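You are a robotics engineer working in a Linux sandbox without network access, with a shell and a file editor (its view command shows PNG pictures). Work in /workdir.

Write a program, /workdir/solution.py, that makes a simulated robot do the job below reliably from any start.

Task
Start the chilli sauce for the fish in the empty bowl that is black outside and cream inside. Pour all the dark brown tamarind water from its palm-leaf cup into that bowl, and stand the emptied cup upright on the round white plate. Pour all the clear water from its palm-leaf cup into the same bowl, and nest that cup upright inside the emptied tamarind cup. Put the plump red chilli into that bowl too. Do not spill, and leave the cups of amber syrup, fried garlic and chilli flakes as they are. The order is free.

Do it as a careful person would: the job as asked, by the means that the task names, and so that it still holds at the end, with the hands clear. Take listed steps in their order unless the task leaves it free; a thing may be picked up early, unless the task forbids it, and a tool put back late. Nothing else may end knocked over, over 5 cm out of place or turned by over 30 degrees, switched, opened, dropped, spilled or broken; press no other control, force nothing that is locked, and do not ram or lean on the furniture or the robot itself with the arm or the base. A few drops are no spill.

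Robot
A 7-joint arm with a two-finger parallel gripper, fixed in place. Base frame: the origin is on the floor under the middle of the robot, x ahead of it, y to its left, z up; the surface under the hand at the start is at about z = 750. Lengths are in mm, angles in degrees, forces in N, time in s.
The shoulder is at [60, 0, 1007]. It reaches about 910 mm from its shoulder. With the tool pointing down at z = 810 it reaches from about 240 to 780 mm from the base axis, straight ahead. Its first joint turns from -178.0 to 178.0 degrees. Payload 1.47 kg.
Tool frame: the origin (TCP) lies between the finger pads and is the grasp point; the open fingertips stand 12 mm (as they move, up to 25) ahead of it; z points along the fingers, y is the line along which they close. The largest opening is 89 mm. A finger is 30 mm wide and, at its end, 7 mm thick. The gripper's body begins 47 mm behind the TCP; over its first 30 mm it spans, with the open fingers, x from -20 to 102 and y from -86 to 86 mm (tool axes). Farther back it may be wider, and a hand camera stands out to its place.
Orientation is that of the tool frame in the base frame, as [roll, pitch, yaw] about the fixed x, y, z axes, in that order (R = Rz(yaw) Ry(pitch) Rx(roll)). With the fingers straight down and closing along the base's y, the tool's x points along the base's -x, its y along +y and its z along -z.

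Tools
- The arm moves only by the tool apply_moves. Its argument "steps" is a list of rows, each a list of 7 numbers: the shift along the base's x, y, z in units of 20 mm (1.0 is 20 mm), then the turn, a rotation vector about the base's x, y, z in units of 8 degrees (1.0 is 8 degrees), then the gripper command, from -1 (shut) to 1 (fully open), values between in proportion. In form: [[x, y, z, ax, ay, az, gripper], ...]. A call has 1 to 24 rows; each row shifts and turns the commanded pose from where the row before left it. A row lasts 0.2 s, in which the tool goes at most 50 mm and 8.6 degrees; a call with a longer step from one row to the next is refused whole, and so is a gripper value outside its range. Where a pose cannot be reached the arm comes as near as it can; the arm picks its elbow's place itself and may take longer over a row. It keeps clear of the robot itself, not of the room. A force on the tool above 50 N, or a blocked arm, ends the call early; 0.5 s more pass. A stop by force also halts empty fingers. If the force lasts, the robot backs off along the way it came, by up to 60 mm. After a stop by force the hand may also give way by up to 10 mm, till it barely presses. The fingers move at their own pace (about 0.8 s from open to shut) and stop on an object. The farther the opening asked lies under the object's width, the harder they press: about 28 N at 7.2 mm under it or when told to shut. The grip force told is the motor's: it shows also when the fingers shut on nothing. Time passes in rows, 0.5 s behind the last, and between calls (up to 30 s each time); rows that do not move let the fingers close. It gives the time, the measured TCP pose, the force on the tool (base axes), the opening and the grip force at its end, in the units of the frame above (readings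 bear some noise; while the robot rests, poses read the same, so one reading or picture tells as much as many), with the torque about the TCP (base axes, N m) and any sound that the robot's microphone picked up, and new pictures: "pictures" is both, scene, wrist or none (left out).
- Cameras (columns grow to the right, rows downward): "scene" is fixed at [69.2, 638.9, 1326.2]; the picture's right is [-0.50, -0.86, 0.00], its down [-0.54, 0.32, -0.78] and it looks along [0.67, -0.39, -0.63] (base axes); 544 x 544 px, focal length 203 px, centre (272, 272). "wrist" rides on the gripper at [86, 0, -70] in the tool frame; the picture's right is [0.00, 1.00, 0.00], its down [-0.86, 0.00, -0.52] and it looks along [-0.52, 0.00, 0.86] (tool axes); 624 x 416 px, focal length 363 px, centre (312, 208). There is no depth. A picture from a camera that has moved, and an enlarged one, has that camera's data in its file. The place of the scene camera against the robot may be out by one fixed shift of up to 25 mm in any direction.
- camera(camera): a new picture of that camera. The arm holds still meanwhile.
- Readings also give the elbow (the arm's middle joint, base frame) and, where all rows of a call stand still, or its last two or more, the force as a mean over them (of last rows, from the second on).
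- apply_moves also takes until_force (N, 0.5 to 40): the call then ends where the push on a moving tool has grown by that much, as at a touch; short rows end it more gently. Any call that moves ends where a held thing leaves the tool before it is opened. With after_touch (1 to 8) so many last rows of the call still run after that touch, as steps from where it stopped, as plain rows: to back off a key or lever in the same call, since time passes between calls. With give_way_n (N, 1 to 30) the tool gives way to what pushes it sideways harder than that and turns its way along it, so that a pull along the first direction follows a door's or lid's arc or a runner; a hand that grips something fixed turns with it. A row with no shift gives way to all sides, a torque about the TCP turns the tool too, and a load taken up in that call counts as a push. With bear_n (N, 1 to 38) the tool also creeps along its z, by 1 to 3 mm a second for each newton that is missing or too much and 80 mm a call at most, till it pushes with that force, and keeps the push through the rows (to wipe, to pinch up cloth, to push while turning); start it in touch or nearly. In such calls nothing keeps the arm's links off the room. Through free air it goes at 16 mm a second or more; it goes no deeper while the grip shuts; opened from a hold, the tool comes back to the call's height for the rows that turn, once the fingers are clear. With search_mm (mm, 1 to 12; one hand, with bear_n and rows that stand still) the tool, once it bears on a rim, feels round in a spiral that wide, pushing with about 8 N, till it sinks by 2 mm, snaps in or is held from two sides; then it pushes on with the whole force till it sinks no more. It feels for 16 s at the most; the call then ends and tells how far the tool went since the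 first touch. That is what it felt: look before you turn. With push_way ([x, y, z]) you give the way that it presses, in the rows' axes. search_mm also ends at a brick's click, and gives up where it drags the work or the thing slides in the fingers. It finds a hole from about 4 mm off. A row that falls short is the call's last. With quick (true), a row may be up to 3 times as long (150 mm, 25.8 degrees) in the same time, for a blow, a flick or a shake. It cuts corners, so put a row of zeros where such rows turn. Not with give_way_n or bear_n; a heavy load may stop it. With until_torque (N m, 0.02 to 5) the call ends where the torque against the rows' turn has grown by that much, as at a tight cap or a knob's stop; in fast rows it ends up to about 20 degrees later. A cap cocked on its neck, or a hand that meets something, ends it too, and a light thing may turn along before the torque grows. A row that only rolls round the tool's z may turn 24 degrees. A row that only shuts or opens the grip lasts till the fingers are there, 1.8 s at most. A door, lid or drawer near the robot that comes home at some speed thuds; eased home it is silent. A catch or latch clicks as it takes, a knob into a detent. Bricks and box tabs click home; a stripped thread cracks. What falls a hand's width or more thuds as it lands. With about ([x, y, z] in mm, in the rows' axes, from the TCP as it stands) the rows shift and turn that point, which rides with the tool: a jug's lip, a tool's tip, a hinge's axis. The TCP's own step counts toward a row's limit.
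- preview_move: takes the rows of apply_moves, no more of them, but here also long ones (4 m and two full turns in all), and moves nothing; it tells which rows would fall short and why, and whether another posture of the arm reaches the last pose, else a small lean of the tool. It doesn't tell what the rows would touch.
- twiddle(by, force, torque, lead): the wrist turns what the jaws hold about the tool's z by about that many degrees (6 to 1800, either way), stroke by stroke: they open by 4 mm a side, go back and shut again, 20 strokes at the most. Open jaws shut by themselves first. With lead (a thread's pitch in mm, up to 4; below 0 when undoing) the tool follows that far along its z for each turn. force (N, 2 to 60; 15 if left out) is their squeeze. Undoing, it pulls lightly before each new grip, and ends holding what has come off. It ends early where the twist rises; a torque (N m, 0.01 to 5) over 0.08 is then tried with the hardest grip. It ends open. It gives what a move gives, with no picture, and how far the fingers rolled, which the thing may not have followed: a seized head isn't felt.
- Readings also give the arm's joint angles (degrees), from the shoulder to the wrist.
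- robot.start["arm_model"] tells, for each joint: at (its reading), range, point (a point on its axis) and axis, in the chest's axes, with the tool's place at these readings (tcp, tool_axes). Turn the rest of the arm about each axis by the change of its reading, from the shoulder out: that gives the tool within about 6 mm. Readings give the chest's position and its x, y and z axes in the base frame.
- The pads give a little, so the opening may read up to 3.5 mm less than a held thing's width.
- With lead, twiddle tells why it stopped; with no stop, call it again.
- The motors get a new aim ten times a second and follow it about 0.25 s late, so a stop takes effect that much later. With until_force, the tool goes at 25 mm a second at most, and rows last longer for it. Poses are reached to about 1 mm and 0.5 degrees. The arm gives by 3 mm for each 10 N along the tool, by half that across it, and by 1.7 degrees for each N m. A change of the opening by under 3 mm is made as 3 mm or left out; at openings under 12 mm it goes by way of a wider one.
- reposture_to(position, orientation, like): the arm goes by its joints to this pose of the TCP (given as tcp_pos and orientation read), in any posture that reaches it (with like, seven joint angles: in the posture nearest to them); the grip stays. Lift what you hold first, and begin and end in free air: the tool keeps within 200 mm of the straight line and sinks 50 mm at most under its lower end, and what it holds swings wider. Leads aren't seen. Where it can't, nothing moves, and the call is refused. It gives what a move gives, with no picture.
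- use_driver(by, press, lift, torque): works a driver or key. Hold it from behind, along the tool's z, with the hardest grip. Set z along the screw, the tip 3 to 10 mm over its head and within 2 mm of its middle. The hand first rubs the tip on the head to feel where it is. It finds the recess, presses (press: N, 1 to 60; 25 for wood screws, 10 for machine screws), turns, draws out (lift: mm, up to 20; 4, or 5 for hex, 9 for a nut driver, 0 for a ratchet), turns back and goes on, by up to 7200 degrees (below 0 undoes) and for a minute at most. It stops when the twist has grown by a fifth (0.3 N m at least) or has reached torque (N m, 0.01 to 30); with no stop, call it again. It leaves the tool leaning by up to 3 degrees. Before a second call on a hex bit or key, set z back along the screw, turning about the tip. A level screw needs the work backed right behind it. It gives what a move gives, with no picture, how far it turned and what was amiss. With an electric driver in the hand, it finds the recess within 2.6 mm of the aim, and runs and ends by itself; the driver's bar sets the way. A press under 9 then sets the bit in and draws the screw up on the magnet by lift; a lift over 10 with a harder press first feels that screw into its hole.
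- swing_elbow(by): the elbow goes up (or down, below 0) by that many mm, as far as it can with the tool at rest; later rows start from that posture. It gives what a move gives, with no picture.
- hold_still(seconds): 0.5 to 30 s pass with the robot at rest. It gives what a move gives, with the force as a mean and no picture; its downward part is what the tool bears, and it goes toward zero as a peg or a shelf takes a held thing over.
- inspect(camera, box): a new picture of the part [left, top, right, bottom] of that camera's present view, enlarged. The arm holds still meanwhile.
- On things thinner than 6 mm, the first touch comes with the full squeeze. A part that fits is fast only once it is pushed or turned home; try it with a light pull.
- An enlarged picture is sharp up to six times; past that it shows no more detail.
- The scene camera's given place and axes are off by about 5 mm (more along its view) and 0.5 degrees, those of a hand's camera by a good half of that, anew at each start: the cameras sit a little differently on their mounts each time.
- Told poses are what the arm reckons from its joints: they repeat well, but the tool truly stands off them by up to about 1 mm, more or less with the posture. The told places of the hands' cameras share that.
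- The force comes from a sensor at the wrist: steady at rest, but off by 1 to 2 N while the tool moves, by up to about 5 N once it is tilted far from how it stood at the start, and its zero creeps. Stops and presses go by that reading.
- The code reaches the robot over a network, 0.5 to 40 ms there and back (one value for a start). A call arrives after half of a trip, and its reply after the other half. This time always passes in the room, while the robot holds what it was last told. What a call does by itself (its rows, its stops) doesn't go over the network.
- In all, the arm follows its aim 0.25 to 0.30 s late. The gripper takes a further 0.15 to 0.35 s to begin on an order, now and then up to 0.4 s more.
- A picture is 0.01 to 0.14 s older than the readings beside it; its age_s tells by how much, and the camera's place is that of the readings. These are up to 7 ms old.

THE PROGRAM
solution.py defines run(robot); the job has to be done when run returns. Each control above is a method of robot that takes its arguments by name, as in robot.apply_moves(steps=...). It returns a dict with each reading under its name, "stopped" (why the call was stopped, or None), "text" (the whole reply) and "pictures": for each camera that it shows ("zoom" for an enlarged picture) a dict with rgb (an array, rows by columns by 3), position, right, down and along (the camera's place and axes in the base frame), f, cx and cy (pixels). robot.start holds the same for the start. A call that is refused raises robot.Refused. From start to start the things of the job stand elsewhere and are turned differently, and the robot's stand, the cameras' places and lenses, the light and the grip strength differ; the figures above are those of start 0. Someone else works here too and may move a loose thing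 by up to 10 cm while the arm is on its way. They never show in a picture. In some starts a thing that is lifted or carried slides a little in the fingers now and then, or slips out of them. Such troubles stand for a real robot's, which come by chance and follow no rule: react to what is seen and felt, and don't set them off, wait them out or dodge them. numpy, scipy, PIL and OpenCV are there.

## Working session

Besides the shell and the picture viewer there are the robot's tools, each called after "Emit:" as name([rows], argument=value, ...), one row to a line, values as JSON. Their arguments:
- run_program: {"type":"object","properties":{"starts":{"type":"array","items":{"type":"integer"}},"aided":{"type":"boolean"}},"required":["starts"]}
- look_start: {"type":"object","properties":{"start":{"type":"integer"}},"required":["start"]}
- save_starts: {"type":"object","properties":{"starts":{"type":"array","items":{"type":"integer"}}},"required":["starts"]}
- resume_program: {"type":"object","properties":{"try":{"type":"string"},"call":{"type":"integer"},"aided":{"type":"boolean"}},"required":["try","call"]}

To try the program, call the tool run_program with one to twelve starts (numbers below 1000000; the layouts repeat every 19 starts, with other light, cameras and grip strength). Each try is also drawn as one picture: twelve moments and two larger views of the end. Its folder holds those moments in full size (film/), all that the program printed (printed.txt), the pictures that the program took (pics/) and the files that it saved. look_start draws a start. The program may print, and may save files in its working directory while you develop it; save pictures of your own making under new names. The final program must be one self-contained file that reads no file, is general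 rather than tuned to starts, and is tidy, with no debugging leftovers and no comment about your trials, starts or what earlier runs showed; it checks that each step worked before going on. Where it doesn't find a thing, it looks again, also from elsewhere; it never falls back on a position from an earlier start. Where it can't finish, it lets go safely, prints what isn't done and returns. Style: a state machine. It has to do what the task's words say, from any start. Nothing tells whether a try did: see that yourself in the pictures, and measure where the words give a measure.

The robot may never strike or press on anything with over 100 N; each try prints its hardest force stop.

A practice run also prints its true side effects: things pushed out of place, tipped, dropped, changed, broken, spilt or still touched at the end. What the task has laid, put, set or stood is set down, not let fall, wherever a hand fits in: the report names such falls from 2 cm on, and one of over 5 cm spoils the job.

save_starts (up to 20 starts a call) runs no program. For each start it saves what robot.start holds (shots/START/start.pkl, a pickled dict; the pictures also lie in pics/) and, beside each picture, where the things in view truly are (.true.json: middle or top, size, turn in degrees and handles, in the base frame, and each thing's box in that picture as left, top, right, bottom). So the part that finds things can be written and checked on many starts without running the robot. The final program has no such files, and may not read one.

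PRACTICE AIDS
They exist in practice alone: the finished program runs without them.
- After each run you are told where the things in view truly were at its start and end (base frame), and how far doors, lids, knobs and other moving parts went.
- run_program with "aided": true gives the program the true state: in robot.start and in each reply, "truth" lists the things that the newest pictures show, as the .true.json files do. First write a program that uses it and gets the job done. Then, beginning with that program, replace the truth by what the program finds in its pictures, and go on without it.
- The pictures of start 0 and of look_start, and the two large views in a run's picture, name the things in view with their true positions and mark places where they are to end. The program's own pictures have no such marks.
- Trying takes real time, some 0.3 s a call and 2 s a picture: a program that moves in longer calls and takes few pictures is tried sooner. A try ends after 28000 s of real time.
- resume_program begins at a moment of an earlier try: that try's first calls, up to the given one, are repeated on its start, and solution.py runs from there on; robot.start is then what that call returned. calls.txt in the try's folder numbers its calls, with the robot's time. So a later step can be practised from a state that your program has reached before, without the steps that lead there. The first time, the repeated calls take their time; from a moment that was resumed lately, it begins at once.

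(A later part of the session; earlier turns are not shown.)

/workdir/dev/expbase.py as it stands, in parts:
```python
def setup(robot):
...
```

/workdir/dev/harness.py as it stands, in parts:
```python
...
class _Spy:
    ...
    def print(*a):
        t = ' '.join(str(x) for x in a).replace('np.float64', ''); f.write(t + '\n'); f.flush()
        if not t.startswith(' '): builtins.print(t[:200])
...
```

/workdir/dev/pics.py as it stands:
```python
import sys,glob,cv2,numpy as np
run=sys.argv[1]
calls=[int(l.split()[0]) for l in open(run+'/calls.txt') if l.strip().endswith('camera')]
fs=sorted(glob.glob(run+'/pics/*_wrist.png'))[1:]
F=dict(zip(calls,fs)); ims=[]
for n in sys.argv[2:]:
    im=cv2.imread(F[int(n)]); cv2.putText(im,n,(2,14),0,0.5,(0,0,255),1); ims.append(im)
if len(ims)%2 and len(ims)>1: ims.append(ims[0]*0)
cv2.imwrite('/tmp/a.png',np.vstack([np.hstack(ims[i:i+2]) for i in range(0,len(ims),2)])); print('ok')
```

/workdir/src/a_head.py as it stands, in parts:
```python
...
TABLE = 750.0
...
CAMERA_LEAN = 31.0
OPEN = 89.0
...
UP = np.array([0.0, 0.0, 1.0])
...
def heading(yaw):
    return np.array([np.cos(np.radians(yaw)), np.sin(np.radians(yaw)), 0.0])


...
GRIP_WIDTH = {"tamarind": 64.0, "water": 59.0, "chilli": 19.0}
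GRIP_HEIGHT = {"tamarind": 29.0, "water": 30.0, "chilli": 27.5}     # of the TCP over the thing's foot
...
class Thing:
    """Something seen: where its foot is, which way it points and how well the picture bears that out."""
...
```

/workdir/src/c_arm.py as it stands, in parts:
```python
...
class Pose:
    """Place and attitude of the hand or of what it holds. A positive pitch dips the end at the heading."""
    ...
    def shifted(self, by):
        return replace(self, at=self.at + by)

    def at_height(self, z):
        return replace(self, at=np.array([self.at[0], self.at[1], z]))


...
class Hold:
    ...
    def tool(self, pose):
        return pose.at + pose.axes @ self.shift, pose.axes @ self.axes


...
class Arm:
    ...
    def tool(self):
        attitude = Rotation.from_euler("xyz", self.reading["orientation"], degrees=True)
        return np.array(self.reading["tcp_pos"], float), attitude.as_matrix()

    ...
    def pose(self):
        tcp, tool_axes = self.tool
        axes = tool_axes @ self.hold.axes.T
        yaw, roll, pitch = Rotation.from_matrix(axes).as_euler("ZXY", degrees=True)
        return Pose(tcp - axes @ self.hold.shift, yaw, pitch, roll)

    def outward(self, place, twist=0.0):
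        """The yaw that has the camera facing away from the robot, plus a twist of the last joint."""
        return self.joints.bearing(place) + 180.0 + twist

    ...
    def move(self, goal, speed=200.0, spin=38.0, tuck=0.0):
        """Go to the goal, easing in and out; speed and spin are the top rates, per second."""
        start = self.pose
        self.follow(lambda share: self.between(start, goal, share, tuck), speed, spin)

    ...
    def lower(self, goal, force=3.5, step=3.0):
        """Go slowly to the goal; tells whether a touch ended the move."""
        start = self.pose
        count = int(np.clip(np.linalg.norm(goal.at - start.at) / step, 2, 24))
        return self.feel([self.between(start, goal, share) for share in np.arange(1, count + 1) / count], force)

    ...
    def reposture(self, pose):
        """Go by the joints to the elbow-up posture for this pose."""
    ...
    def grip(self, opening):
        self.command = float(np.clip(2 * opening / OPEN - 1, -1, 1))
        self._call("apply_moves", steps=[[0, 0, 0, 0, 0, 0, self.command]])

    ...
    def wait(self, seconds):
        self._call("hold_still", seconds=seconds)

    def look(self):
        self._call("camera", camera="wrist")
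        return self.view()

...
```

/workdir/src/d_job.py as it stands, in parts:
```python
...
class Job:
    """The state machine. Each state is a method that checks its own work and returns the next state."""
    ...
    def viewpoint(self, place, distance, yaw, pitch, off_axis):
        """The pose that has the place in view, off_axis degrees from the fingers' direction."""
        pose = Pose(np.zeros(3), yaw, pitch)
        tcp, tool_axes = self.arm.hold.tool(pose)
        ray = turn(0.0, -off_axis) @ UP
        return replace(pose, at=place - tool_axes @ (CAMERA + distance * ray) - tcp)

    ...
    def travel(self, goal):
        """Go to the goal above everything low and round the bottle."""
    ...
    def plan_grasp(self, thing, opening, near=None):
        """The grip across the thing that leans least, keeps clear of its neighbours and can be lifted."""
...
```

View /tmp/a.png

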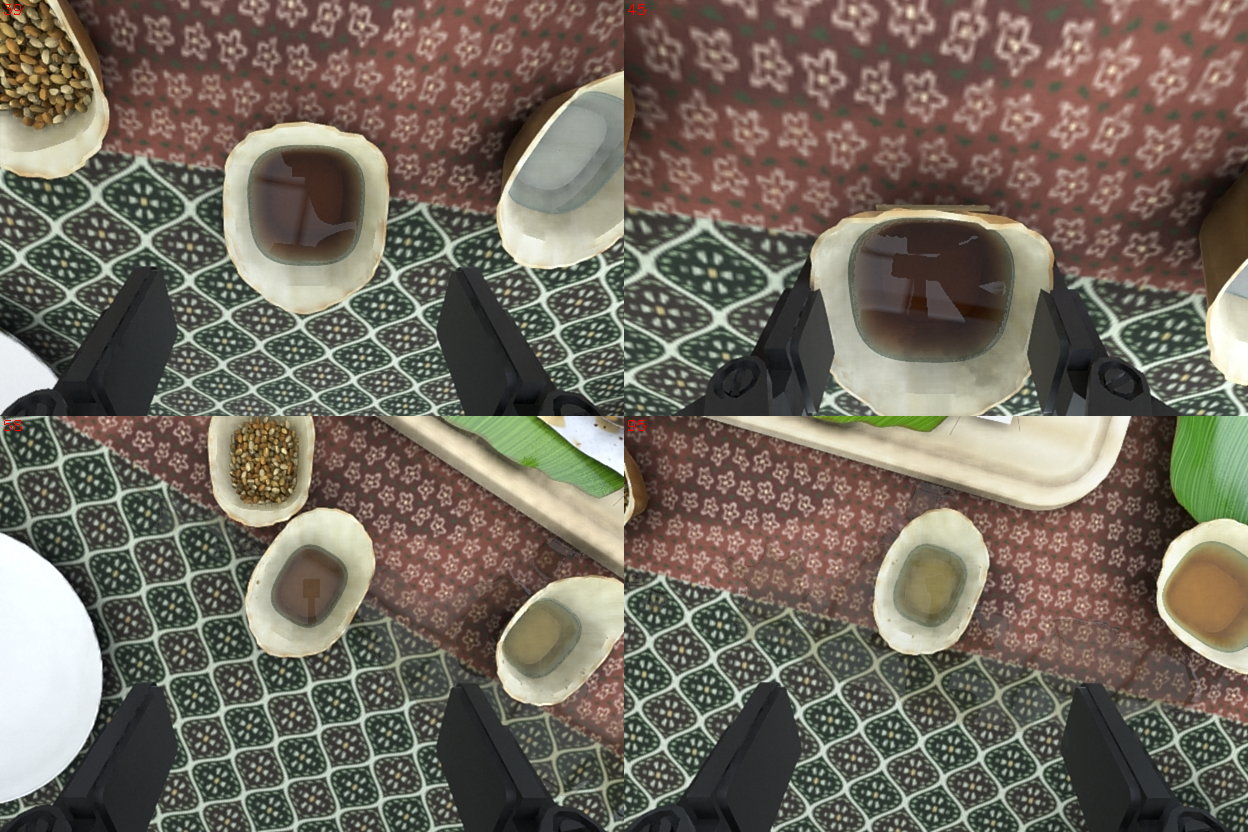

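```bash
cd /workdir && cat dev/lg.py; for r in 025_start204 025_start210 033_start204 034_start204 035_start210; do echo == $r; grep -v "^  [a-z]" runs/$r/log.txt | cut -c1-170 | head -14; done; for s in 304 305; do echo; grep -n "" runs/038_start$s/calls.txt | cut -d: -f2 | sed -n 36,56p | tr '\n' ';'; done
```

```text
import pickle,sys,numpy as np
L=pickle.load(open(sys.argv[1]+'/log.pkl','rb')); a,b=int(sys.argv[2]),int(sys.argv[3])
for e in L:
    if a<=e['n']<=b:
        r=e['reply']; tr=''
        if len(sys.argv)>4: tr=[(t['name'][:5],t['centre'],t['yaw'],t['tilt']) for t in r.get('truth',[]) if any(k in t['name'] for k in sys.argv[4:])] if e['name']=='camera' else ''
        print(e['n'],e['state'],e['name'][:6],r.get('clock'),r.get('tcp_pos'),r.get('orientation'),r.get('width'),r.get('grasp_force'),r.get('contact_force'),(r['stopped'] or '')[:20],tr)
== 025_start204
 > survey None call 0 t 0.0 J [44.2, -22.5, -2.7, 104.8, -1.1, 97.7, -138.5]
 > choose None call 8 t 12.3 J [22.1, -40.1, -35.7, 122.6, -17.9, 61.0, -8.3]
 > pick chilli call 8 t 12.3 J [22.1, -40.1, -35.7, 122.6, -17.9, 61.0, -8.3]
 > lay_chilli chilli call 23 t 35.9 J [16.9, 28.5, -40.5, 102.9, 21.9, 56.8, 23.0]
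 > choose chilli call 33 t 53.1 J [43.3, -22.9, -22.7, 144.5, -10.4, 56.6, 8.6]
 > pick tamarind call 33 t 53.1 J [43.3, -22.9, -22.7, 144.5, -10.4, 56.6, 8.6]
  # 46 STOPPED stopped in row 7: the held thing left the tool; the commanded pose is now the measured one
pick: the thing slipped out of the fingers
 > check tamarind call 49 t 74.8 J [47.9, 41.5, -21.3, 77.0, 15.8, 64.5, 29.3]
 > choose tamarind call 53 t 80.2 J [65.2, -7.7, -10.4, 137.5, -3.2, 25.5, 2.6]
 > pick tamarind call 53 t 80.2 J [65.2, -7.7, -10.4, 137.5, -3.2, 25.5, 2.6]
 > pour tamarind call 66 t 98.5 J [51.9, 39.8, -27.3, 80.9, 18.6, 64.0, 31.3]
 > stand tamarind call 75 t 120.9 J [54.6, -21.6, -41.0, 152.0, -19.1, 46.9, 99.9]
 > choose tamarind call 90 t 144.6 J [82.4, -8.8, -28.0, 138.1, -9.0, 24.7, 6.7]
== 025_start210
 > survey None call 0 t 0.0 J [66.5, -40.5, -23.0, 109.4, -15.5, 108.1, -136.3]
 > choose None call 8 t 12.3 J [21.7, -40.0, -35.7, 122.8, -17.1, 60.5, -8.9]
 > pick chilli call 8 t 12.3 J [21.7, -40.0, -35.7, 122.8, -17.1, 60.5, -8.9]
 > lay_chilli chilli call 24 t 35.7 J [15.9, 29.3, -41.4, 102.3, 22.6, 56.8, -17.5]
 > choose chilli call 34 t 52.4 J [20.6, -41.8, -30.5, 154.6, -22.2, 64.6, 19.8]
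 > pick tamarind call 34 t 52.4 J [20.6, -41.8, -30.5, 154.6, -22.2, 64.6, 19.8]
  # 47 STOPPED stopped in row 6: the held thing left the tool; the commanded pose is now the measured one
pick: the thing slipped out of the fingers
 > check tamarind call 50 t 73.5 J [41.9, 32.8, -26.0, 92.3, 16.2, 58.7, 6.4]
 > choose tamarind call 54 t 79.5 J [55.9, -20.3, -22.0, 140.5, -10.3, 48.6, 8.2]
 > pick tamarind call 54 t 79.5 J [55.9, -20.3, -22.0, 140.5, -10.3, 48.6, 8.2]
 > pour tamarind call 67 t 96.6 J [44.0, 32.8, -29.0, 92.3, 17.6, 59.5, 6.6]
 > stand tamarind call 76 t 119.7 J [26.5, -38.6, -36.1, 163.2, -27.2, 53.1, -62.5]
 > choose tamarind call 90 t 137.8 J [52.5, -19.7, -18.9, 140.4, -9.0, 48.7, 7.3]
== 033_start204
== 034_start204
== 035_start210

36 62.6 s camera;37 65.5 s apply_moves;38 66.8 s apply_moves;39 66.8 s camera;40 69.0 s apply_moves;41 69.0 s camera;42 71.1 s apply_moves;43 72.5 s apply_moves;44 74.0 s apply_moves;45 74.0 s camera;46 76.0 s apply_moves;47 77.3 s apply_moves;48 78.5 s apply_moves;49 80.1 s apply_moves;50 82.7 s apply_moves;51 82.7 s camera;52 85.1 s apply_moves;53 85.2 s camera;54 86.8 s apply_moves;55 89.3 s apply_moves;56 89.3 s camera;
36 59.8 s camera;37 62.6 s apply_moves;38 64.0 s apply_moves;39 64.0 s camera;40 66.4 s apply_moves;41 66.5 s camera;42 68.8 s apply_moves;43 70.1 s apply_moves;44 71.5 s apply_moves;45 71.5 s camera;46 73.2 s apply_moves;47 74.4 s apply_moves;48 75.6 s apply_moves;49 77.2 s apply_moves;50 80.3 s apply_moves;51 80.3 s camera;52 83.1 s apply_moves;53 83.1 s camera;54 85.0 s apply_moves;55 87.3 s apply_moves;56 87.3 s camera;grep: runs/033_start204/log.txt: No such file or directory
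grep: runs/034_start204/log.txt: No such file or directory
grep: runs/035_start210/log.txt: No such file or directory
```

```bash
cd /workdir && python3 dev/lg.py runs/025_start204 41 53 tamarind; echo; python3 dev/lg.py runs/025_start210 42 54 tamarind; for r in 033_start204 034_start204 035_start210; do echo == $r; cat runs/$r/printed.txt | cut -c1-220 | head -30; done; tail -40 runs/034_start204/solution.py; python3 dev/pics.py runs/038_start304 45 56 
```

```text
41 pick camera None None None None None None  [('tamar', [597.0, 355.0, 772.0], 175.0, 0)]
42 pick apply_ 66.0 [598.0, 354.2, 779.2] [-179.8, 0.3, -4.6] 88.9 0.2 [-0.1, -0.2, 0.0]  
43 pick apply_ 67.4 [597.9, 354.0, 778.9] [-179.8, 0.3, -4.6] 69.9 0.1 [-0.2, -0.1, -0.1]  
44 pick apply_ 68.8 [597.9, 353.9, 780.2] [-179.8, 0.2, -4.6] 63.8 27.9 [-1.0, -0.6, 2.1]  
45 pick camera None None None None None None  [('tamar', [597.0, 354.0, 772.0], 175.0, 0)]
46 pick apply_ 70.8 [598.1, 353.3, 850.0] [-179.9, 0.3, -4.6] 50.2 0.1 [-0.3, -0.1, -0.3] stopped in row 7: th 
47 pick apply_ 72.1 [598.1, 353.3, 850.1] [-179.8, 0.3, -4.6] 46.7 0.1 [-0.3, -0.2, 0.0]  
48 pick apply_ 73.4 [598.1, 353.3, 850.1] [-179.8, 0.3, -4.6] 42.9 0.0 [-0.4, -0.1, -0.1]  
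49 pick apply_ 74.8 [597.8, 353.2, 866.0] [-179.8, 0.2, -4.7] 42.9 0.1 [-0.3, 0.1, -0.2]  
50 check apply_ 77.6 [388.1, 114.0, 926.7] [180.0, -0.5, 19.5] 42.9 0.1 [-0.6, -0.2, 0.0]  
51 check camera None None None None None None  [('tamar', [594.0, 338.0, 772.0], 171.0, 0)]
52 check apply_ 80.2 [346.9, 406.4, 951.1] [180.0, -24.6, 54.6] 42.9 0.0 [-0.1, 0.0, -0.2]  
53 check camera None None None None None None  [('tamar', [594.0, 338.0, 772.0], 171.0, 0)]

42 pick camera None None None None None None  [('tamar', [620.0, 214.0, 772.0], 5.0, 0)]
43 pick apply_ 65.0 [618.5, 214.8, 779.1] [-179.9, 0.1, 4.7] 88.4 0.0 [-0.3, 0.0, -0.4]  
44 pick apply_ 66.2 [618.5, 214.7, 779.0] [-179.9, 0.1, 4.7] 69.6 0.1 [-0.2, 0.0, -0.2]  
45 pick apply_ 67.5 [618.5, 214.7, 779.3] [-179.9, 0.1, 4.7] 64.0 23.2 [-0.3, -0.1, 0.6]  
46 pick camera None None None None None None  [('tamar', [620.0, 215.0, 772.0], 5.0, 0)]
47 pick apply_ 69.1 [617.9, 215.1, 831.2] [-179.9, 0.0, 4.7] 49.6 0.1 [-0.4, 0.2, -0.1] stopped in row 6: th 
48 pick apply_ 70.4 [617.8, 215.0, 831.0] [-179.9, 0.1, 4.7] 46.4 0.0 [-0.3, 0.3, -0.1]  
49 pick apply_ 71.7 [617.9, 215.0, 831.0] [-179.9, 0.1, 4.7] 42.4 0.1 [-0.3, 0.3, -0.1]  
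50 pick apply_ 73.5 [618.2, 215.4, 866.5] [-179.9, 0.0, 4.7] 42.4 0.0 [-0.2, 0.0, -0.3]  
51 check apply_ 76.7 [334.0, -64.4, 927.3] [179.9, 0.0, -13.1] 42.4 0.1 [0.0, 0.0, -0.2]  
52 check camera None None None None None None  [('tamar', [619.0, 211.0, 772.0], 3.0, 0)]
53 check apply_ 79.5 [402.0, 219.0, 957.2] [-179.9, -10.3, 32.4] 42.4 0.0 [-0.3, 0.0, -0.1]  
54 check camera None None None None None None  [('tamar', [619.0, 211.0, 772.0], 3.0, 0)]
== 033_start204
4 63.5 [354.0, 776.0] 5 | 9 63.5 [354.0, 781.0] 5 | 14 63.5 [353.0, 786.0] 5 | 20 63.5 [353.0, 792.0] 5 | 25 63.5 [351.0, 776.0] 15 | 25 50.2 [359.0, 775.0] 12 | 
== 034_start204
63.8 17.2
855.3 60.8
[596.0, 343.0, 772.0] 0 60.8
== 035_start210
64.0 17.9
830.0 60.0
[617.0, 220.0, 772.0] 0 60.0
    def _call(self, name, **arguments):
        try:
            reply = getattr(self.robot, name)(**arguments)
        except self.robot.Refused as refusal:
            raise Setback(f"{name} was refused ({refusal})") from None
        self.reading = {**self.reading, **reply}
        if self.holding and self.reading["grasp_force"] < 2.0:
            self._regain_grip()

    def _regain_grip(self):
        """Tighten a grip that has gone slack; if the fingers meet nothing, the thing is gone."""
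        hold, stopped, self.hold = self.hold, self.reading["stopped"], BARE
        for _ in range(2):
            self.grip(max(self.opening - 3.5, 4.0))
            if self.reading["grasp_force"] >= 2.0:
                self.hold, self.reading["stopped"] = hold, stopped
                return
        raise Dropped("the thing slipped out of the fingers")


def setup(robot):
    class R2:
        Refused=robot.Refused; start=robot.start
        def __getattr__(s,n): return getattr(robot,n)
    Kinematics.__init__=lambda s,st: setattr(s,'shoulder',np.array([60.,0,1007]))
    r0=robot.hold_still(seconds=0.5); R2.start=r0
    arm=Arm(R2())
    def truth():
        arm._call('camera',camera='wrist')
        d={t['name']:t for t in arm.reading['truth']}
        return d.get('tamarind cup'),d.get('water cup')
    return arm,truth
def near(y,ref): return y+(0 if abs(wrap(y-ref))<90 else 180)
def run(robot):
    arm,truth=setup(robot)
    arm.grip(60.5); print(arm.reading['width'],arm.reading['grasp_force'])
    try: arm.move(arm.pose.shifted(UP*92),speed=70)
    except Setback as s: print(arm.tool[0][2],arm.opening)
    T,W=truth(); print(T['centre'],T['tilt'],arm.opening)
    arm.move(arm.pose.shifted(UP*20))
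ok
```

```bash
cd /workdir && cat dev/fn.sh | head -50; cat > /tmp/exp.py <<'EOF'
import time
def run(robot):
    r=robot.camera(camera='wrist')
    T=[t for t in r['truth'] if t['name']=='tamarind cup'][0]; print(T)
    g=2*50/89-1
    r=robot.apply_moves(steps=[[0,0,0.7,0,0,0,g],[0,0,0.7,0,0,0,g]])
    print(r['clock'],r['tcp_pos'],r['width'],r['stopped'])
    last=None
    for k in range(150):
        r=robot.preview_move(steps=[[0,0,0.1,0,0,0,g]])
        if k==0: print(r.keys())
        T=[t for t in r.get('truth',[]) if t['name']=='tamarind cup']
        s=T and (T[0]['centre'],T[0]['yaw'],T[0]['tilt'])
        if s!=last: print(k,r.get('clock'),r.get('width'),s)
        last=s; time.sleep(0.01)
    r=robot.camera(camera='wrist')
    T=[t for t in r['truth'] if t['name']=='tamarind cup'][0]; print(T)
EOF
cp /tmp/exp.py solution.py
```

```text
mkexp () 
{ 
    cat src/a_head.py src/b_see.py src/c_arm.py dev/nestexp.py > solution.py;
    cat >> solution.py
}
mkx () { cat src/a_head.py src/b_see.py src/c_arm.py dev/expbase.py > solution.py; cat >> solution.py; }
mkn () { cat src/a_head.py src/b_see.py src/c_arm.py dev/expbase.py dev/nest2.py > solution.py; cat >> solution.py; }
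mk3 () { cat src/a_head.py src/b_see.py src/c_arm.py dev/expbase.py dev/nest3.py > solution.py; cat >> solution.py; }
```

Emit:
resume_program(try="038_start302", call=45, aided=true)

```text
start 302: the program ran to its end; ended at 73 s after 153 calls; force stops 0; side effects: tamarind cup is still touched; picture: runs/039_start302/film.png
truly, at the start (base frame, mm): tamarind cup middle [575.0, 254.0, 772.0], turned -170.0 degrees; cereal bowl middle [441.0, -83.0, 784.0], turned 102.0 degrees; side plate middle [396.0, 482.0, 760.0], turned -112.0 degrees; water cup middle [621.0, 146.0, 774.0], turned 172.0 degrees; plump red chilli middle [278.0, -183.0, 759.0], turned -49.0 degrees; cap middle [637.0, 521.0, 1034.0], turned -90.0 degrees
truly, at the end (base frame, mm): tamarind cup middle [575.0, 253.0, 799.0], turned -170.0 degrees; cereal bowl middle [441.0, -83.0, 784.0], turned 102.0 degrees; side plate middle [396.0, 482.0, 760.0], turned -112.0 degrees; water cup middle [621.0, 146.0, 774.0], turned 172.0 degrees; plump red chilli middle [444.0, -88.0, 770.0], turned -7.0 degrees; garlic cup middle [626.0, 370.0, 770.0], turned 28.0 degrees; small banana leaf middle [772.0, 255.0, 771.0], its own corners [[715.0, 347.0, 775.0], [714.0, 170.0, 774.0], [828.0, 165.0, 770.0], [838.0, 341.0, 770.0]], 100% lying open; chopping board middle [790.0, 256.0, 760.0], turned -91.0 degrees; crispy fried fish middle [813.0, 250.0, 788.0], turned -95.0 degrees; kitchen paper middle [812.0, 245.0, 773.0], its own corners [[750.0, 380.0, 781.0], [727.0, 123.0, 785.0], [875.0, 109.0, 774.0], [897.0, 366.0, 789.0]], 100% lying open; fish sauce bottle middle [637.0, 521.0, 895.0], turned -90.0 degrees; cap middle [637.0, 521.0, 1034.0], turned -90.0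 degrees; spring onion piece middle [759.0, 609.0, 759.0], turned -71.0 degrees; spring onion piece middle [770.0, 606.0, 759.0], turned -78.0 degrees; spring onion piece middle [794.0, 597.0, 759.0], turned -82.0 degrees; spring onion piece middle [769.0, 613.0, 764.0], turned 68.0 degrees
{'name': 'tamarind cup', 'centre': [576.0, 254.0, 772.0], 'size': [104.0, 64.0, 44.0], 'yaw': -170.0, 'tilt': 0, 'foot_top_z': [750.0, 794.0]}
71.2 [575.1, 253.1, 806.8] 64.0 None
dict_keys(['stopped', 'text', 'every row is in reach', 'truth', 'pictures'])
0 None None ([575.0, 253.0, 799.0], -170.0, 0)
{'name': 'tamarind cup', 'centre': [575.0, 253.0, 799.0], 'size': [104.0, 64.0, 44.0], 'yaw': -170.0, 'tilt': 0, 'foot_top_z': [777.0, 821.0]}
```

```bash
cd /workdir && ls runs | cut -d_ -f1 | uniq -c | tr '\n' ' '; echo; grep -l "slipped\|left the tool" runs/*/log.txt runs/*/printed.txt 2>/dev/null | cut -d/ -f2 | uniq | while read r; do echo "$r: $(grep -h -B3 'slipped\|INJECT' runs/$r/log.txt 2>/dev/null | grep '^ >\|INJECT\|slipped' | cut -c1-40 | tr '\n' '|')"; done; echo; grep -H "level_cup" runs/*/log.txt | awk -F: '{print $1,$2}' | sort -u -k1,1 | head -20; echo; grep -H "likeness.* 1:0.[0-2]" runs/*/log.txt | head
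```

```text
      1 002       1 003       1 004      10 005       2 006       1 007       1 008       1 009       4 010      10 011      10 012       1 013       1 014       1 015       1 016       1 017       1 018       1 019       1 020       1 021       1 022       4 023       3 024      12 025       1 026       1 027       1 028       1 029       1 030       1 031       1 032       1 033       1 034       1 035      12 036       1 037      12 038       1 039 
024_start1:  > pick chilli call 8 t 12.4 J [21.5, -4| > lay_chilli chilli call 23 t 35.1 J [1|INJECT drop ('lay_chilli', 'chilli') 23|lay_chilli: the thing slipped out of the| > stand tamarind call 84 t 134.5 J [25.|INJECT drop ('stand', 'tamarind') 85|stand: the thing slipped out of the fing| > pick water call 126 t 209.4 J [33.9, | > nest water call 138 t 223.3 J [32.3, |INJECT drop ('nest', 'water') 138|nest: the thing slipped out of the finge|
024_start14:  > pick chilli call 8 t 11.2 J [22.0, -4| > lay_chilli chilli call 31 t 43.4 J [2|INJECT drop ('lay_chilli', 'chilli') 31|lay_chilli: the thing slipped out of the| > stand tamarind call 90 t 139.5 J [64.|INJECT drop ('stand', 'tamarind') 91|stand: the thing slipped out of the fing| > pick water call 162 t 258.6 J [153.8,| > nest water call 174 t 273.1 J [147.6,|INJECT drop ('nest', 'water') 174|nest: the thing slipped out of the finge|
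024_start6:  > pick chilli call 8 t 12.3 J [22.1, -4| > lay_chilli chilli call 23 t 35.1 J [1|INJECT drop ('lay_chilli', 'chilli') 23|lay_chilli: the thing slipped out of the| > stand tamarind call 83 t 131.9 J [52.|INJECT drop ('stand', 'tamarind') 84|stand: the thing slipped out of the fing|
025_start204: pick: the thing slipped out of the finge|
025_start210: pick: the thing slipped out of the finge|
024_start1:  > pick chilli call 8 t 12.4 J [21.5, -4| > lay_chilli chilli call 23 t 35.1 J [1|INJECT drop ('lay_chilli', 'chilli') 23|lay_chilli: the thing slipped out of the| > stand tamarind call 84 t 134.5 J [25.|INJECT drop ('stand', 'tamarind') 85|stand: the thing slipped out of the fing| > pick water call 126 t 209.4 J [33.9, | > nest water call 138 t 223.3 J [32.3, |INJECT drop ('nest', 'water') 138|nest: the thing slipped out of the finge|
024_start14:  > pick chilli call 8 t 11.2 J [22.0, -4| > lay_chilli chilli call 31 t 43.4 J [2|INJECT drop ('lay_chilli', 'chilli') 31|lay_chilli: the thing slipped out of the| > stand tamarind call 90 t 139.5 J [64.|INJECT drop ('stand', 'tamarind') 91|stand: the thing slipped out of the fing| > pick water call 162 t 258.6 J [153.8,| > nest water call 174 t 273.1 J [147.6,|INJECT drop ('nest', 'water') 174|nest: the thing slipped out of the finge|
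024_start6:  > pick chilli call 8 t 12.3 J [22.1, -4| > lay_chilli chilli call 23 t 35.1 J [1|INJECT drop ('lay_chilli', 'chilli') 23|lay_chilli: the thing slipped out of the| > stand tamarind call 83 t 131.9 J [52.|INJECT drop ('stand', 'tamarind') 84|stand: the thing slipped out of the fing|
025_start204: pick: the thing slipped out of the finge|
025_start210: pick: the thing slipped out of the finge|
031_start15: 
038_start302: 
038_start304: 
038_start305: 

runs/025_start204/log.txt   level_cup 118 roll 13
runs/025_start205/log.txt   level_cup 66 roll -11
runs/025_start207/log.txt   level_cup 56 roll 14
runs/036_start200/log.txt   level_cup 126 roll -13
runs/036_start213/log.txt   level_cup 151 roll -12
runs/036_start217/log.txt   level_cup 62 roll 26
runs/036_start222/log.txt   level_cup 159 roll -10
runs/037_start222/log.txt   level_cup 91 roll 11

runs/036_start213/log.txt:  likeness 183 1:0.19
runs/036_start217/log.txt:  likeness 131 1:0.03
runs/036_start218/log.txt:  likeness 121 1:0.08
```

```bash
cd /workdir && cat dev/expbase.py | head -20; cat > dev/slipexp.py <<'EOF'
def trial(robot,under,dz=0.0,pitch=0.0,dx=0.0):
    arm,truth=setup(robot)
    p=arm.pose
    if dz or pitch or dx: arm.move(replace(p,at=p.at+UP*dz+heading(p.yaw)*dx,pitch=p.pitch+pitch),speed=30,spin=20)
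    arm.grip(70); arm.grip(64-under); w=arm.opening
    print('grip',w,arm.reading['grasp_force'],end=' ')
    z=arm.tool[0][2]; T0,_=truth()
    try: arm.move(arm.pose.shifted(UP*92),speed=70); print('HELD',arm.opening,arm.reading['grasp_force'],end=' ')
    except Setback as s: print('lost at',round(arm.tool[0][2]-z),arm.opening,end=' ')
    arm.wait(1.0)
    T,W=truth(); print(np.subtract(T['centre'],T0['centre']),T['tilt'],arm.opening)
    arm.move(arm.pose.shifted(UP*10))
EOF
. dev/fn.sh; (cat dev/slipexp.py; echo "def run(robot): trial(robot,1.6)") | mkx
```

```text
def setup(robot):
    class R2:
        Refused=robot.Refused; start=robot.start
        def __getattr__(s,n): return getattr(robot,n)
    Kinematics.__init__=lambda s,st: setattr(s,'shoulder',np.array([60.,0,1007]))
    r0=robot.hold_still(seconds=0.5); R2.start=r0
    arm=Arm(R2())
    def truth():
        arm._call('camera',camera='wrist')
        d={t['name']:t for t in arm.reading['truth']}
        return d.get('tamarind cup'),d.get('water cup')
    return arm,truth
def near(y,ref): return y+(0 if abs(wrap(y-ref))<90 else 180)
```

Emit:
resume_program(try="038_start302", call=42, aided=true)

```text
start 302: the program ran to its end; ended at 77 s after 8 calls; force stops 0; side effects: spilled 8 ml or g; tamarind cup was dropped, not set down; something was spilt; picture: runs/040_start302/film.png
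truly, at the start (base frame, mm): tamarind cup middle [575.0, 254.0, 772.0], turned -170.0 degrees; cereal bowl middle [441.0, -83.0, 784.0], turned 102.0 degrees; side plate middle [396.0, 482.0, 760.0], turned -112.0 degrees; water cup middle [621.0, 146.0, 774.0], turned 172.0 degrees; plump red chilli middle [278.0, -183.0, 759.0], turned -49.0 degrees; cap middle [637.0, 521.0, 1034.0], turned -90.0 degrees
truly, at the end (base frame, mm): tamarind cup middle [570.0, 279.0, 772.0], turned -155.0 degrees; cereal bowl middle [441.0, -83.0, 784.0], turned 102.0 degrees; side plate middle [396.0, 482.0, 760.0], turned -112.0 degrees; water cup middle [621.0, 146.0, 774.0], turned 172.0 degrees; plump red chilli middle [444.0, -88.0, 770.0], turned -7.0 degrees; garlic cup middle [626.0, 370.0, 770.0], turned 28.0 degrees; small banana leaf middle [772.0, 255.0, 771.0], its own corners [[715.0, 347.0, 775.0], [714.0, 170.0, 774.0], [828.0, 165.0, 770.0], [838.0, 341.0, 770.0]], 100% lying open; chopping board middle [790.0, 256.0, 760.0], turned -91.0 degrees; crispy fried fish middle [813.0, 250.0, 788.0], turned -95.0 degrees; kitchen paper middle [812.0, 245.0, 773.0], its own corners [[750.0, 380.0, 781.0], [727.0, 123.0, 785.0], [875.0, 109.0, 774.0], [897.0, 366.0, 789.0]], 100% lying open; fish sauce bottle middle [637.0, 521.0, 895.0], turned -90.0 degrees; cap middle [637.0, 521.0, 1034.0], turned -90.0 degrees; palm syrup cup middle [662.0, -46.0, 770.0], turned -110.0 degrees; spring onion piece middle [759.0, 609.0, 759.0], turned -71.0 degrees; spring onion piece middle [770.0, 606.0, 759.0], turned -78.0 degrees; spring onion piece middle [769.0, 613.0, 764.0], turned 68.0 degrees
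grip 64.0 17.4 lost at 92 62.4 [-6. 26.  0.] 0 62.4
```

Emit:
resume_program(try="038_start304", call=42, aided=true)

```text
start 304: the program ran to its end; ended at 80 s after 8 calls; force stops 0; side effects: tamarind cup is still touched; picture: runs/041_start304/film.png
truly, at the start (base frame, mm): tamarind cup middle [606.0, 247.0, 772.0], turned -175.0 degrees; cereal bowl middle [331.0, 125.0, 784.0], turned 173.0 degrees; side plate middle [304.0, 355.0, 760.0], turned 108.0 degrees; water cup middle [625.0, 127.0, 774.0], turned -103.0 degrees; plump red chilli middle [558.0, -192.0, 759.0], turned -154.0 degrees; cap middle [637.0, 521.0, 1034.0], turned -90.0 degrees
truly, at the end (base frame, mm): tamarind cup middle [606.0, 246.0, 861.0], turned -175.0 degrees; cereal bowl middle [329.0, 125.0, 784.0], turned 173.0 degrees; side plate middle [304.0, 355.0, 760.0], turned 108.0 degrees; water cup middle [625.0, 127.0, 774.0], turned -103.0 degrees; plump red chilli middle [316.0, 123.0, 772.0], turned -159.0 degrees; garlic cup middle [626.0, 370.0, 770.0], turned 28.0 degrees; small banana leaf middle [772.0, 255.0, 771.0], its own corners [[715.0, 347.0, 775.0], [714.0, 170.0, 774.0], [828.0, 165.0, 770.0], [838.0, 341.0, 770.0]], 100% lying open; chopping board middle [790.0, 256.0, 760.0], turned -91.0 degrees; crispy fried fish middle [813.0, 250.0, 788.0], turned -95.0 degrees; kitchen paper middle [812.0, 245.0, 773.0], its own corners [[750.0, 380.0, 781.0], [727.0, 123.0, 785.0], [875.0, 109.0, 774.0], [897.0, 366.0, 789.0]], 100% lying open; fish sauce bottle middle [637.0, 521.0, 895.0], turned -90.0 degrees; cap middle [637.0, 521.0, 1034.0], turned -90.0 degrees; spring onion piece middle [759.0, 609.0, 759.0], turned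 -71.0 degrees; spring onion piece middle [770.0, 606.0, 759.0], turned -78.0 degrees; spring onion piece middle [794.0, 597.0, 759.0], turned -82.0 degrees; spring onion piece middle [769.0, 613.0, 764.0], turned 68.0 degrees
grip 64.0 17.7 HELD 64.0 14.7 [ 0.  0. 79.] 5 64.0
```

Emit:
resume_program(try="038_start305", call=42, aided=true)

```text
start 305: the program ran to its end; ended at 77 s after 8 calls; force stops 0; side effects: none; picture: runs/042_start305/film.png
truly, at the start (base frame, mm): tamarind cup middle [620.0, 214.0, 772.0], turned 5.0 degrees; cereal bowl middle [321.0, -62.0, 784.0], turned -139.0 degrees; side plate middle [405.0, 219.0, 760.0], turned 116.0 degrees; water cup middle [542.0, 16.0, 774.0], turned 175.0 degrees; plump red chilli middle [592.0, -196.0, 759.0], turned -4.0 degrees
truly, at the end (base frame, mm): tamarind cup middle [620.0, 220.0, 772.0], turned 6.0 degrees; cereal bowl middle [321.0, -62.0, 784.0], turned -139.0 degrees; side plate middle [405.0, 219.0, 760.0], turned 116.0 degrees; water cup middle [542.0, 16.0, 774.0], turned 175.0 degrees; plump red chilli middle [322.0, -64.0, 770.0], turned -9.0 degrees; garlic cup middle [626.0, 370.0, 770.0], turned 28.0 degrees; small banana leaf middle [772.0, 255.0, 771.0], its own corners [[715.0, 347.0, 775.0], [714.0, 170.0, 774.0], [828.0, 165.0, 770.0], [838.0, 341.0, 770.0]], 100% lying open; crispy fried fish middle [813.0, 250.0, 788.0], turned -95.0 degrees; chopping board middle [790.0, 256.0, 760.0], turned -91.0 degrees; kitchen paper middle [812.0, 245.0, 773.0], its own corners [[750.0, 380.0, 781.0], [727.0, 123.0, 785.0], [875.0, 109.0, 774.0], [897.0, 366.0, 789.0]], 100% lying open; palm syrup cup middle [662.0, -46.0, 770.0], turned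 -110.0 degrees; fish sauce bottle middle [637.0, 521.0, 895.0], turned -90.0 degrees; cap middle [637.0, 521.0, 1034.0], turned -90.0 degrees; large banana leaf middle [807.0, -144.0, 754.0], its own corners [[711.0, 6.0, 778.0], [718.0, -303.0, 764.0], [910.0, -295.0, 750.0], [899.0, 14.0, 770.0]], 100% lying open; platter's banana leaf middle [796.0, 598.0, 760.0], its own corners [[759.0, 675.0, 756.0], [746.0, 525.0, 758.0], [828.0, 530.0, 790.0], [847.0, 671.0, 756.0]], 100% lying open; spring onion piece middle [769.0, 613.0, 764.0], turned 68.0 degrees
grip 64.1 17.3 lost at 48 61.6 [0. 5. 0.] 0 61.6
```

```bash
cd /workdir && cat > dev/gripexp.py <<'EOF'

def run(robot):
    np.set_printoptions(suppress=True, precision=1)
    job=Job(robot); arm=job.arm
    def tr():
        arm.look(); return [t for t in arm.reading['truth'] if t['name']==NAME+' cup'][0]
    arm.grip(OPEN)
    arm.reposture(job.viewpoint(np.array([520.,250,TABLE]),520.0,180.0,CAMERA_LEAN,CAMERA_LEAN))
    for k in range(3):
        T=tr(); thing=Thing(NAME,np.array([*T['centre'][:2],TABLE]),T['yaw'])
        GRIP_HEIGHT[NAME]=HEIGHT
        grasp=job.plan_grasp(thing,OPEN); grasp=replace(grasp,pitch=grasp.pitch+PITCH); job.travel(grasp.shifted(UP*(55,40,36)[k]))
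    arm.lower(grasp,step=4.0)
    W=GRIP_WIDTH[NAME]
    arm.grip(W+6); arm.grip(W-UNDER); w=arm.opening; T0=tr(); z=arm.tool[0][2]
    out='grip %.1f %.0fN tilt %s |'%(w,arm.reading['grasp_force'],T0['tilt'])
    try:
        arm.move(arm.pose.shifted(UP*92),speed=70); T=tr()
        out+=' HELD %.1f %.0fN slid %.0f tilt %s'%(arm.opening,arm.reading['grasp_force'],arm.tool[0][2]-z-T['centre'][2]+T0['centre'][2],T['tilt'])
        arm.move(arm.pose.shifted(np.array([-120.,0,0])),speed=110); arm.wait(3.0); arm.move(arm.pose.shifted(np.array([120.,0,0])),speed=110); T=tr()
        out+=' | carried %.1f %.0fN slid %.0f tilt %s'%(arm.opening,arm.reading['grasp_force'],arm.tool[0][2]-z-T['centre'][2]+T0['centre'][2],T['tilt'])
        arm.lower(arm.pose.at_height(z-2),force=2.5); arm.grip(OPEN)
    except Setback as s:
        arm.wait(1.0); T=tr(); out+=' LOST at %.0f w %.1f moved %s tilt %s'%(arm.tool[0][2]-z,arm.opening,np.subtract(T['centre'],T0['centre']),T['tilt'])
    print(out)
    arm.move(arm.pose.at_height(900)); arm.move(Pose(np.array([300.,-250,900]),arm.outward([300,-250]))); arm.look()
EOF
cat >> dev/fn.sh <<'EOF'
mkg () { cat src/a_head.py src/b_see.py src/c_arm.py src/d_job.py dev/gripexp.py > solution.py; echo "NAME='${4:-tamarind}'; UNDER=$1; HEIGHT=$2; PITCH=$3" >> solution.py; }
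EOF
. dev/fn.sh; mkg 1.6 24 0
```

```text
(no output)
```

Emit:
run_program(starts=[204,210,302,304,305], aided=true)

```text
start 204: the program ran to its end; ended at 42 s after 24 calls; force stops 0; side effects: none; picture: runs/043_start204/film.png
truly, at the start (base frame, mm): tamarind cup middle [597.0, 355.0, 772.0], turned 175.0 degrees; cereal bowl middle [378.0, 112.0, 784.0], turned -16.0 degrees; side plate middle [376.0, 445.0, 760.0], turned -143.0 degrees; water cup middle [573.0, 226.0, 774.0], turned -66.0 degrees; plump red chilli middle [590.0, -156.0, 759.0], turned 123.0 degrees
truly, at the end (base frame, mm): tamarind cup middle [598.0, 356.0, 772.0], turned 175.0 degrees; cereal bowl middle [378.0, 112.0, 784.0], turned -16.0 degrees; side plate middle [376.0, 445.0, 760.0], turned -143.0 degrees; water cup middle [573.0, 226.0, 774.0], turned -66.0 degrees; plump red chilli middle [590.0, -156.0, 759.0], turned 123.0 degrees; checked towel middle [721.0, -298.0, 762.0], its own corners [[635.0, -237.0, 753.0], [632.0, -249.0, 759.0], [626.0, -252.0, 764.0], [645.0, -236.0, 769.0]], 28% lying open
grip 63.8 27N tilt 0 | HELD 63.8 27N slid 0 tilt 0 | carried 63.8 27N slid -0 tilt 0

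start 210: the program ran to its end; ended at 37 s after 24 calls; force stops 0; side effects: tamarind cup tipped; spilled 38 ml or g; something was spilt; picture: runs/043_start210/film.png
truly, at the start (base frame, mm): tamarind cup middle [620.0, 214.0, 772.0], turned 5.0 degrees; cereal bowl middle [321.0, -62.0, 784.0], turned -139.0 degrees; side plate middle [405.0, 219.0, 760.0], turned 116.0 degrees; water cup middle [542.0, 16.0, 774.0], turned 175.0 degrees; plump red chilli middle [592.0, -196.0, 759.0], turned -4.0 degrees
truly, at the end (base frame, mm): tamarind cup middle [640.0, 159.0, 777.0], turned -60.0 degrees; cereal bowl middle [321.0, -62.0, 784.0], turned -139.0 degrees; water cup middle [542.0, 16.0, 774.0], turned 175.0 degrees; plump red chilli middle [592.0, -196.0, 759.0], turned -4.0 degrees; palm syrup cup middle [662.0, -46.0, 770.0], turned -110.0 degrees
grip 64.0 22N tilt 0 | HELD 64.0 23N slid 0 tilt 0 | carried 64.0 22N slid 0 tilt 0

start 302: the program ran to its end; ended at 27 s after 21 calls; force stops 0; side effects: spilled 39 ml or g; tamarind cup was dropped, not set down; something was spilt; picture: runs/043_start302/film.png
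truly, at the start (base frame, mm): tamarind cup middle [575.0, 254.0, 772.0], turned -170.0 degrees; cereal bowl middle [441.0, -83.0, 784.0], turned 102.0 degrees; side plate middle [396.0, 482.0, 760.0], turned -112.0 degrees; water cup middle [621.0, 146.0, 774.0], turned 172.0 degrees; plump red chilli middle [278.0, -183.0, 759.0], turned -49.0 degrees; cap middle [637.0, 521.0, 1034.0], turned -90.0 degrees
truly, at the end (base frame, mm): tamarind cup middle [568.0, 196.0, 775.0], turned -153.0 degrees; cereal bowl middle [441.0, -83.0, 784.0], turned 102.0 degrees; side plate middle [396.0, 482.0, 760.0], turned -112.0 degrees; water cup middle [621.0, 145.0, 774.0], turned 173.0 degrees; plump red chilli middle [278.0, -183.0, 759.0], turned -49.0 degrees; palm syrup cup middle [662.0, -46.0, 770.0], turned -110.0 degrees
grip 64.0 28N tilt 0 | HELD 64.0 27N slid 0 tilt 0 LOST at 92 w 62.8 moved [ -8. -57.   3.] tilt 9

start 304: the program ran to its end; ended at 40 s after 24 calls; force stops 0; side effects: none; picture: runs/043_start304/film.png
truly, at the start (base frame, mm): tamarind cup middle [606.0, 247.0, 772.0], turned -175.0 degrees; cereal bowl middle [331.0, 125.0, 784.0], turned 173.0 degrees; side plate middle [304.0, 355.0, 760.0], turned 108.0 degrees; water cup middle [625.0, 127.0, 774.0], turned -103.0 degrees; plump red chilli middle [558.0, -192.0, 759.0], turned -154.0 degrees; cap middle [637.0, 521.0, 1034.0], turned -90.0 degrees
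truly, at the end (base frame, mm): tamarind cup middle [606.0, 248.0, 772.0], turned -175.0 degrees; cereal bowl middle [331.0, 125.0, 784.0], turned 173.0 degrees; side plate middle [304.0, 355.0, 760.0], turned 108.0 degrees; water cup middle [625.0, 127.0, 774.0], turned -103.0 degrees; plump red chilli middle [558.0, -192.0, 759.0], turned -154.0 degrees; palm syrup cup middle [662.0, -46.0, 770.0], turned -110.0 degrees
grip 64.0 27N tilt 0 | HELD 64.0 28N slid 0 tilt 0 | carried 64.0 27N slid -0 tilt 0

start 305: the program ran to its end; ended at 24 s after 19 calls; force stops 0; side effects: spilled 37 ml or g; something was spilt; picture: runs/043_start305/film.png
truly, at the start (base frame, mm): tamarind cup middle [620.0, 214.0, 772.0], turned 5.0 degrees; cereal bowl middle [321.0, -62.0, 784.0], turned -139.0 degrees; side plate middle [405.0, 219.0, 760.0], turned 116.0 degrees; water cup middle [542.0, 16.0, 774.0], turned 175.0 degrees; plump red chilli middle [592.0, -196.0, 759.0], turned -4.0 degrees
truly, at the end (base frame, mm): tamarind cup middle [624.0, 166.0, 772.0], turned 5.0 degrees; cereal bowl middle [321.0, -62.0, 784.0], turned -139.0 degrees; side plate middle [405.0, 219.0, 760.0], turned 116.0 degrees; water cup middle [542.0, 16.0, 774.0], turned 175.0 degrees; plump red chilli middle [592.0, -196.0, 759.0], turned -4.0 degrees; palm syrup cup middle [662.0, -46.0, 770.0], turned -110.0 degrees
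grip 64.1 21N tilt 0 | LOST at 92 w 61.9 moved [  4. -49.   0.] tilt 0
```

```bash
cd /workdir && cat runs/043_start210/calls.txt | tr '\n' ';'; echo; cat runs/043_start302/calls.txt | tr '\n' ';'; echo; cat runs/043_start305/calls.txt | tr '\n' ';'
```

```text
1 0.8 s apply_moves;2 5.1 s reposture_to;3 5.1 s camera;4 8.1 s apply_moves;5 9.4 s apply_moves;6 9.4 s camera;7 10.8 s apply_moves;8 10.8 s camera;9 12.2 s apply_moves;10 14.5 s apply_moves;11 15.7 s apply_moves;12 17.3 s apply_moves;13 17.3 s camera;14 19.9 s apply_moves;15 19.9 s camera;16 22.2 s apply_moves;17 25.7 s hold_still;18 28.1 s apply_moves;19 28.1 s camera;20 30.1 s apply_moves;21 31.5 s apply_moves;22 33.1 s apply_moves;23 37.3 s apply_moves;24 37.3 s camera;
1 0.8 s apply_moves;2 4.7 s reposture_to;3 4.7 s camera;4 7.4 s apply_moves;5 8.8 s apply_moves;6 8.8 s camera;7 10.1 s apply_moves;8 10.1 s camera;9 11.5 s apply_moves;10 13.8 s apply_moves;11 15.1 s apply_moves;12 16.5 s apply_moves;13 16.5 s camera;14 19.0 s apply_moves;15 19.0 s camera;16 20.5 s apply_moves;17 22.0 s hold_still;18 22.0 s camera;19 23.4 s apply_moves;20 27.3 s apply_moves;21 27.3 s camera;
1 0.7 s apply_moves;2 3.4 s reposture_to;3 3.4 s camera;4 6.3 s apply_moves;5 7.7 s apply_moves;6 7.7 s camera;7 9.0 s apply_moves;8 9.0 s camera;9 10.4 s apply_moves;10 12.5 s apply_moves;11 13.6 s apply_moves;12 14.7 s apply_moves;13 14.7 s camera;14 17.5 s apply_moves;15 19.0 s hold_still;16 19.0 s camera;17 20.4 s apply_moves;18 24.5 s apply_moves;19 24.5 s camera;
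```

View /workdir/runs/043_start210/film.png

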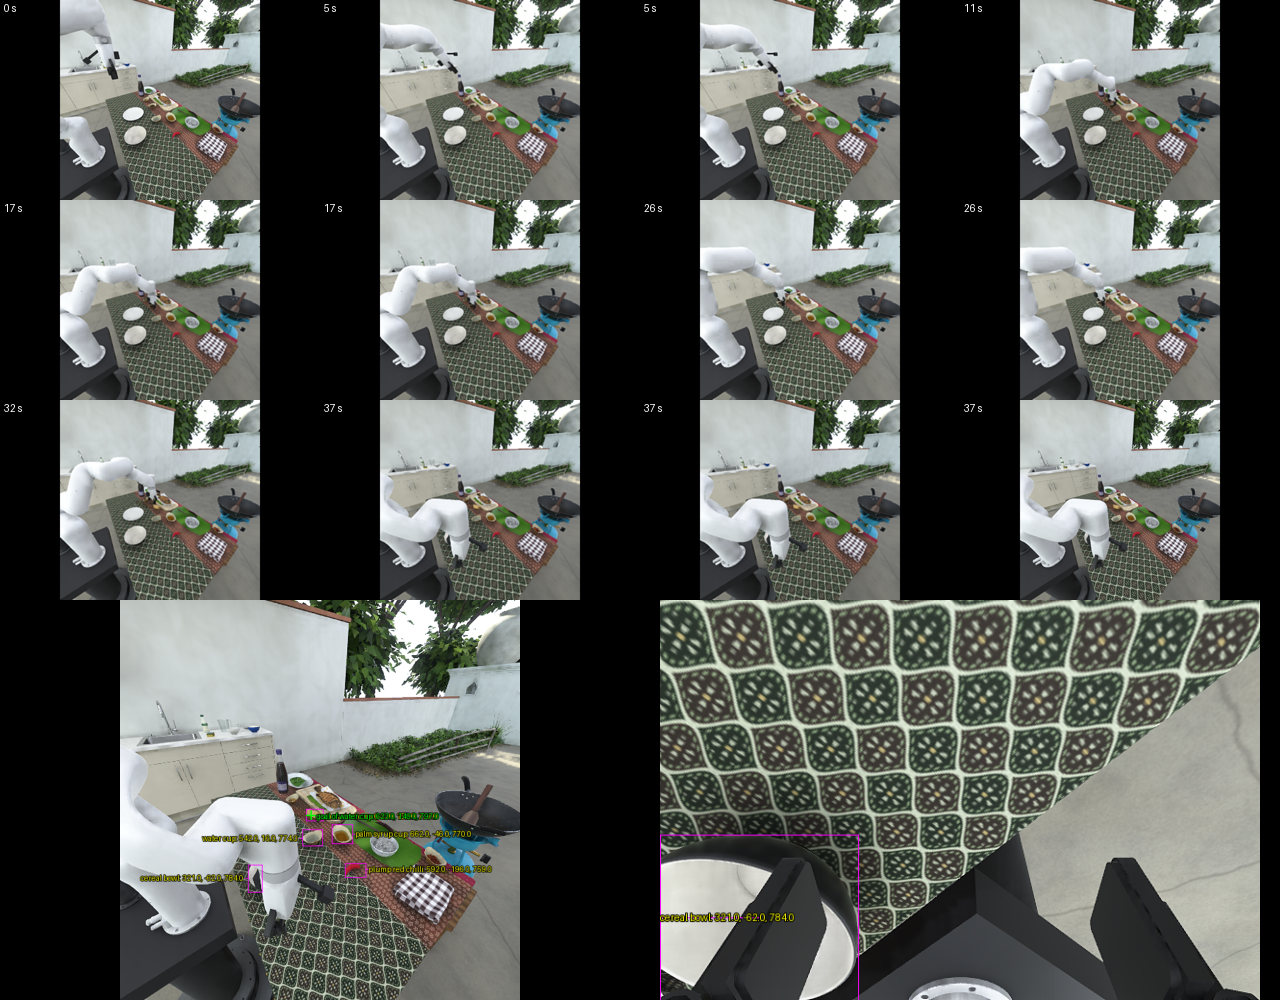

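```bash
cd /workdir && python3 - <<'EOF'
s=open('dev/gripexp.py').read()
a=s.index("    try:\n"); b=s.index("    print(out)")
s=s[:a]+'''    import time
    f=open('poll.txt','w')
    try:
        arm.move(arm.pose.shifted(UP*92),speed=70); T=tr(); last=None
        print('lifted',arm.reading['clock'],arm.tool[0],arm.opening,file=f)
        for k in range(600):
            r=robot.preview_move(steps=[[0,0,0.1,0,0,0,0]])
            T=[t for t in r['truth'] if t['name']==NAME+' cup'][0]; now=(T['centre'],T['yaw'],T['tilt'],T['size'])
            if now!=last: print(k,now,file=f,flush=True)
            last=now; time.sleep(0.005)
        arm.wait(0.5); print('end',arm.reading['clock'],arm.opening,file=f,flush=True)
        arm.lower(arm.pose.at_height(z-2),force=2.5); arm.grip(OPEN)
    except Setback as s:
        out+=' LOST at %.0f'%(arm.tool[0][2]-z)
'''+s[b:]
open('dev/pollexp.py','w').write(s)
EOF
cat >> dev/fn.sh <<'EOF'
mkp () { cat src/a_head.py src/b_see.py src/c_arm.py src/d_job.py dev/pollexp.py > solution.py; echo "NAME='${4:-tamarind}'; UNDER=$1; HEIGHT=$2; PITCH=$3" >> solution.py; }
EOF
. dev/fn.sh; mkp 14 29 0
```

```text
(no output)
```

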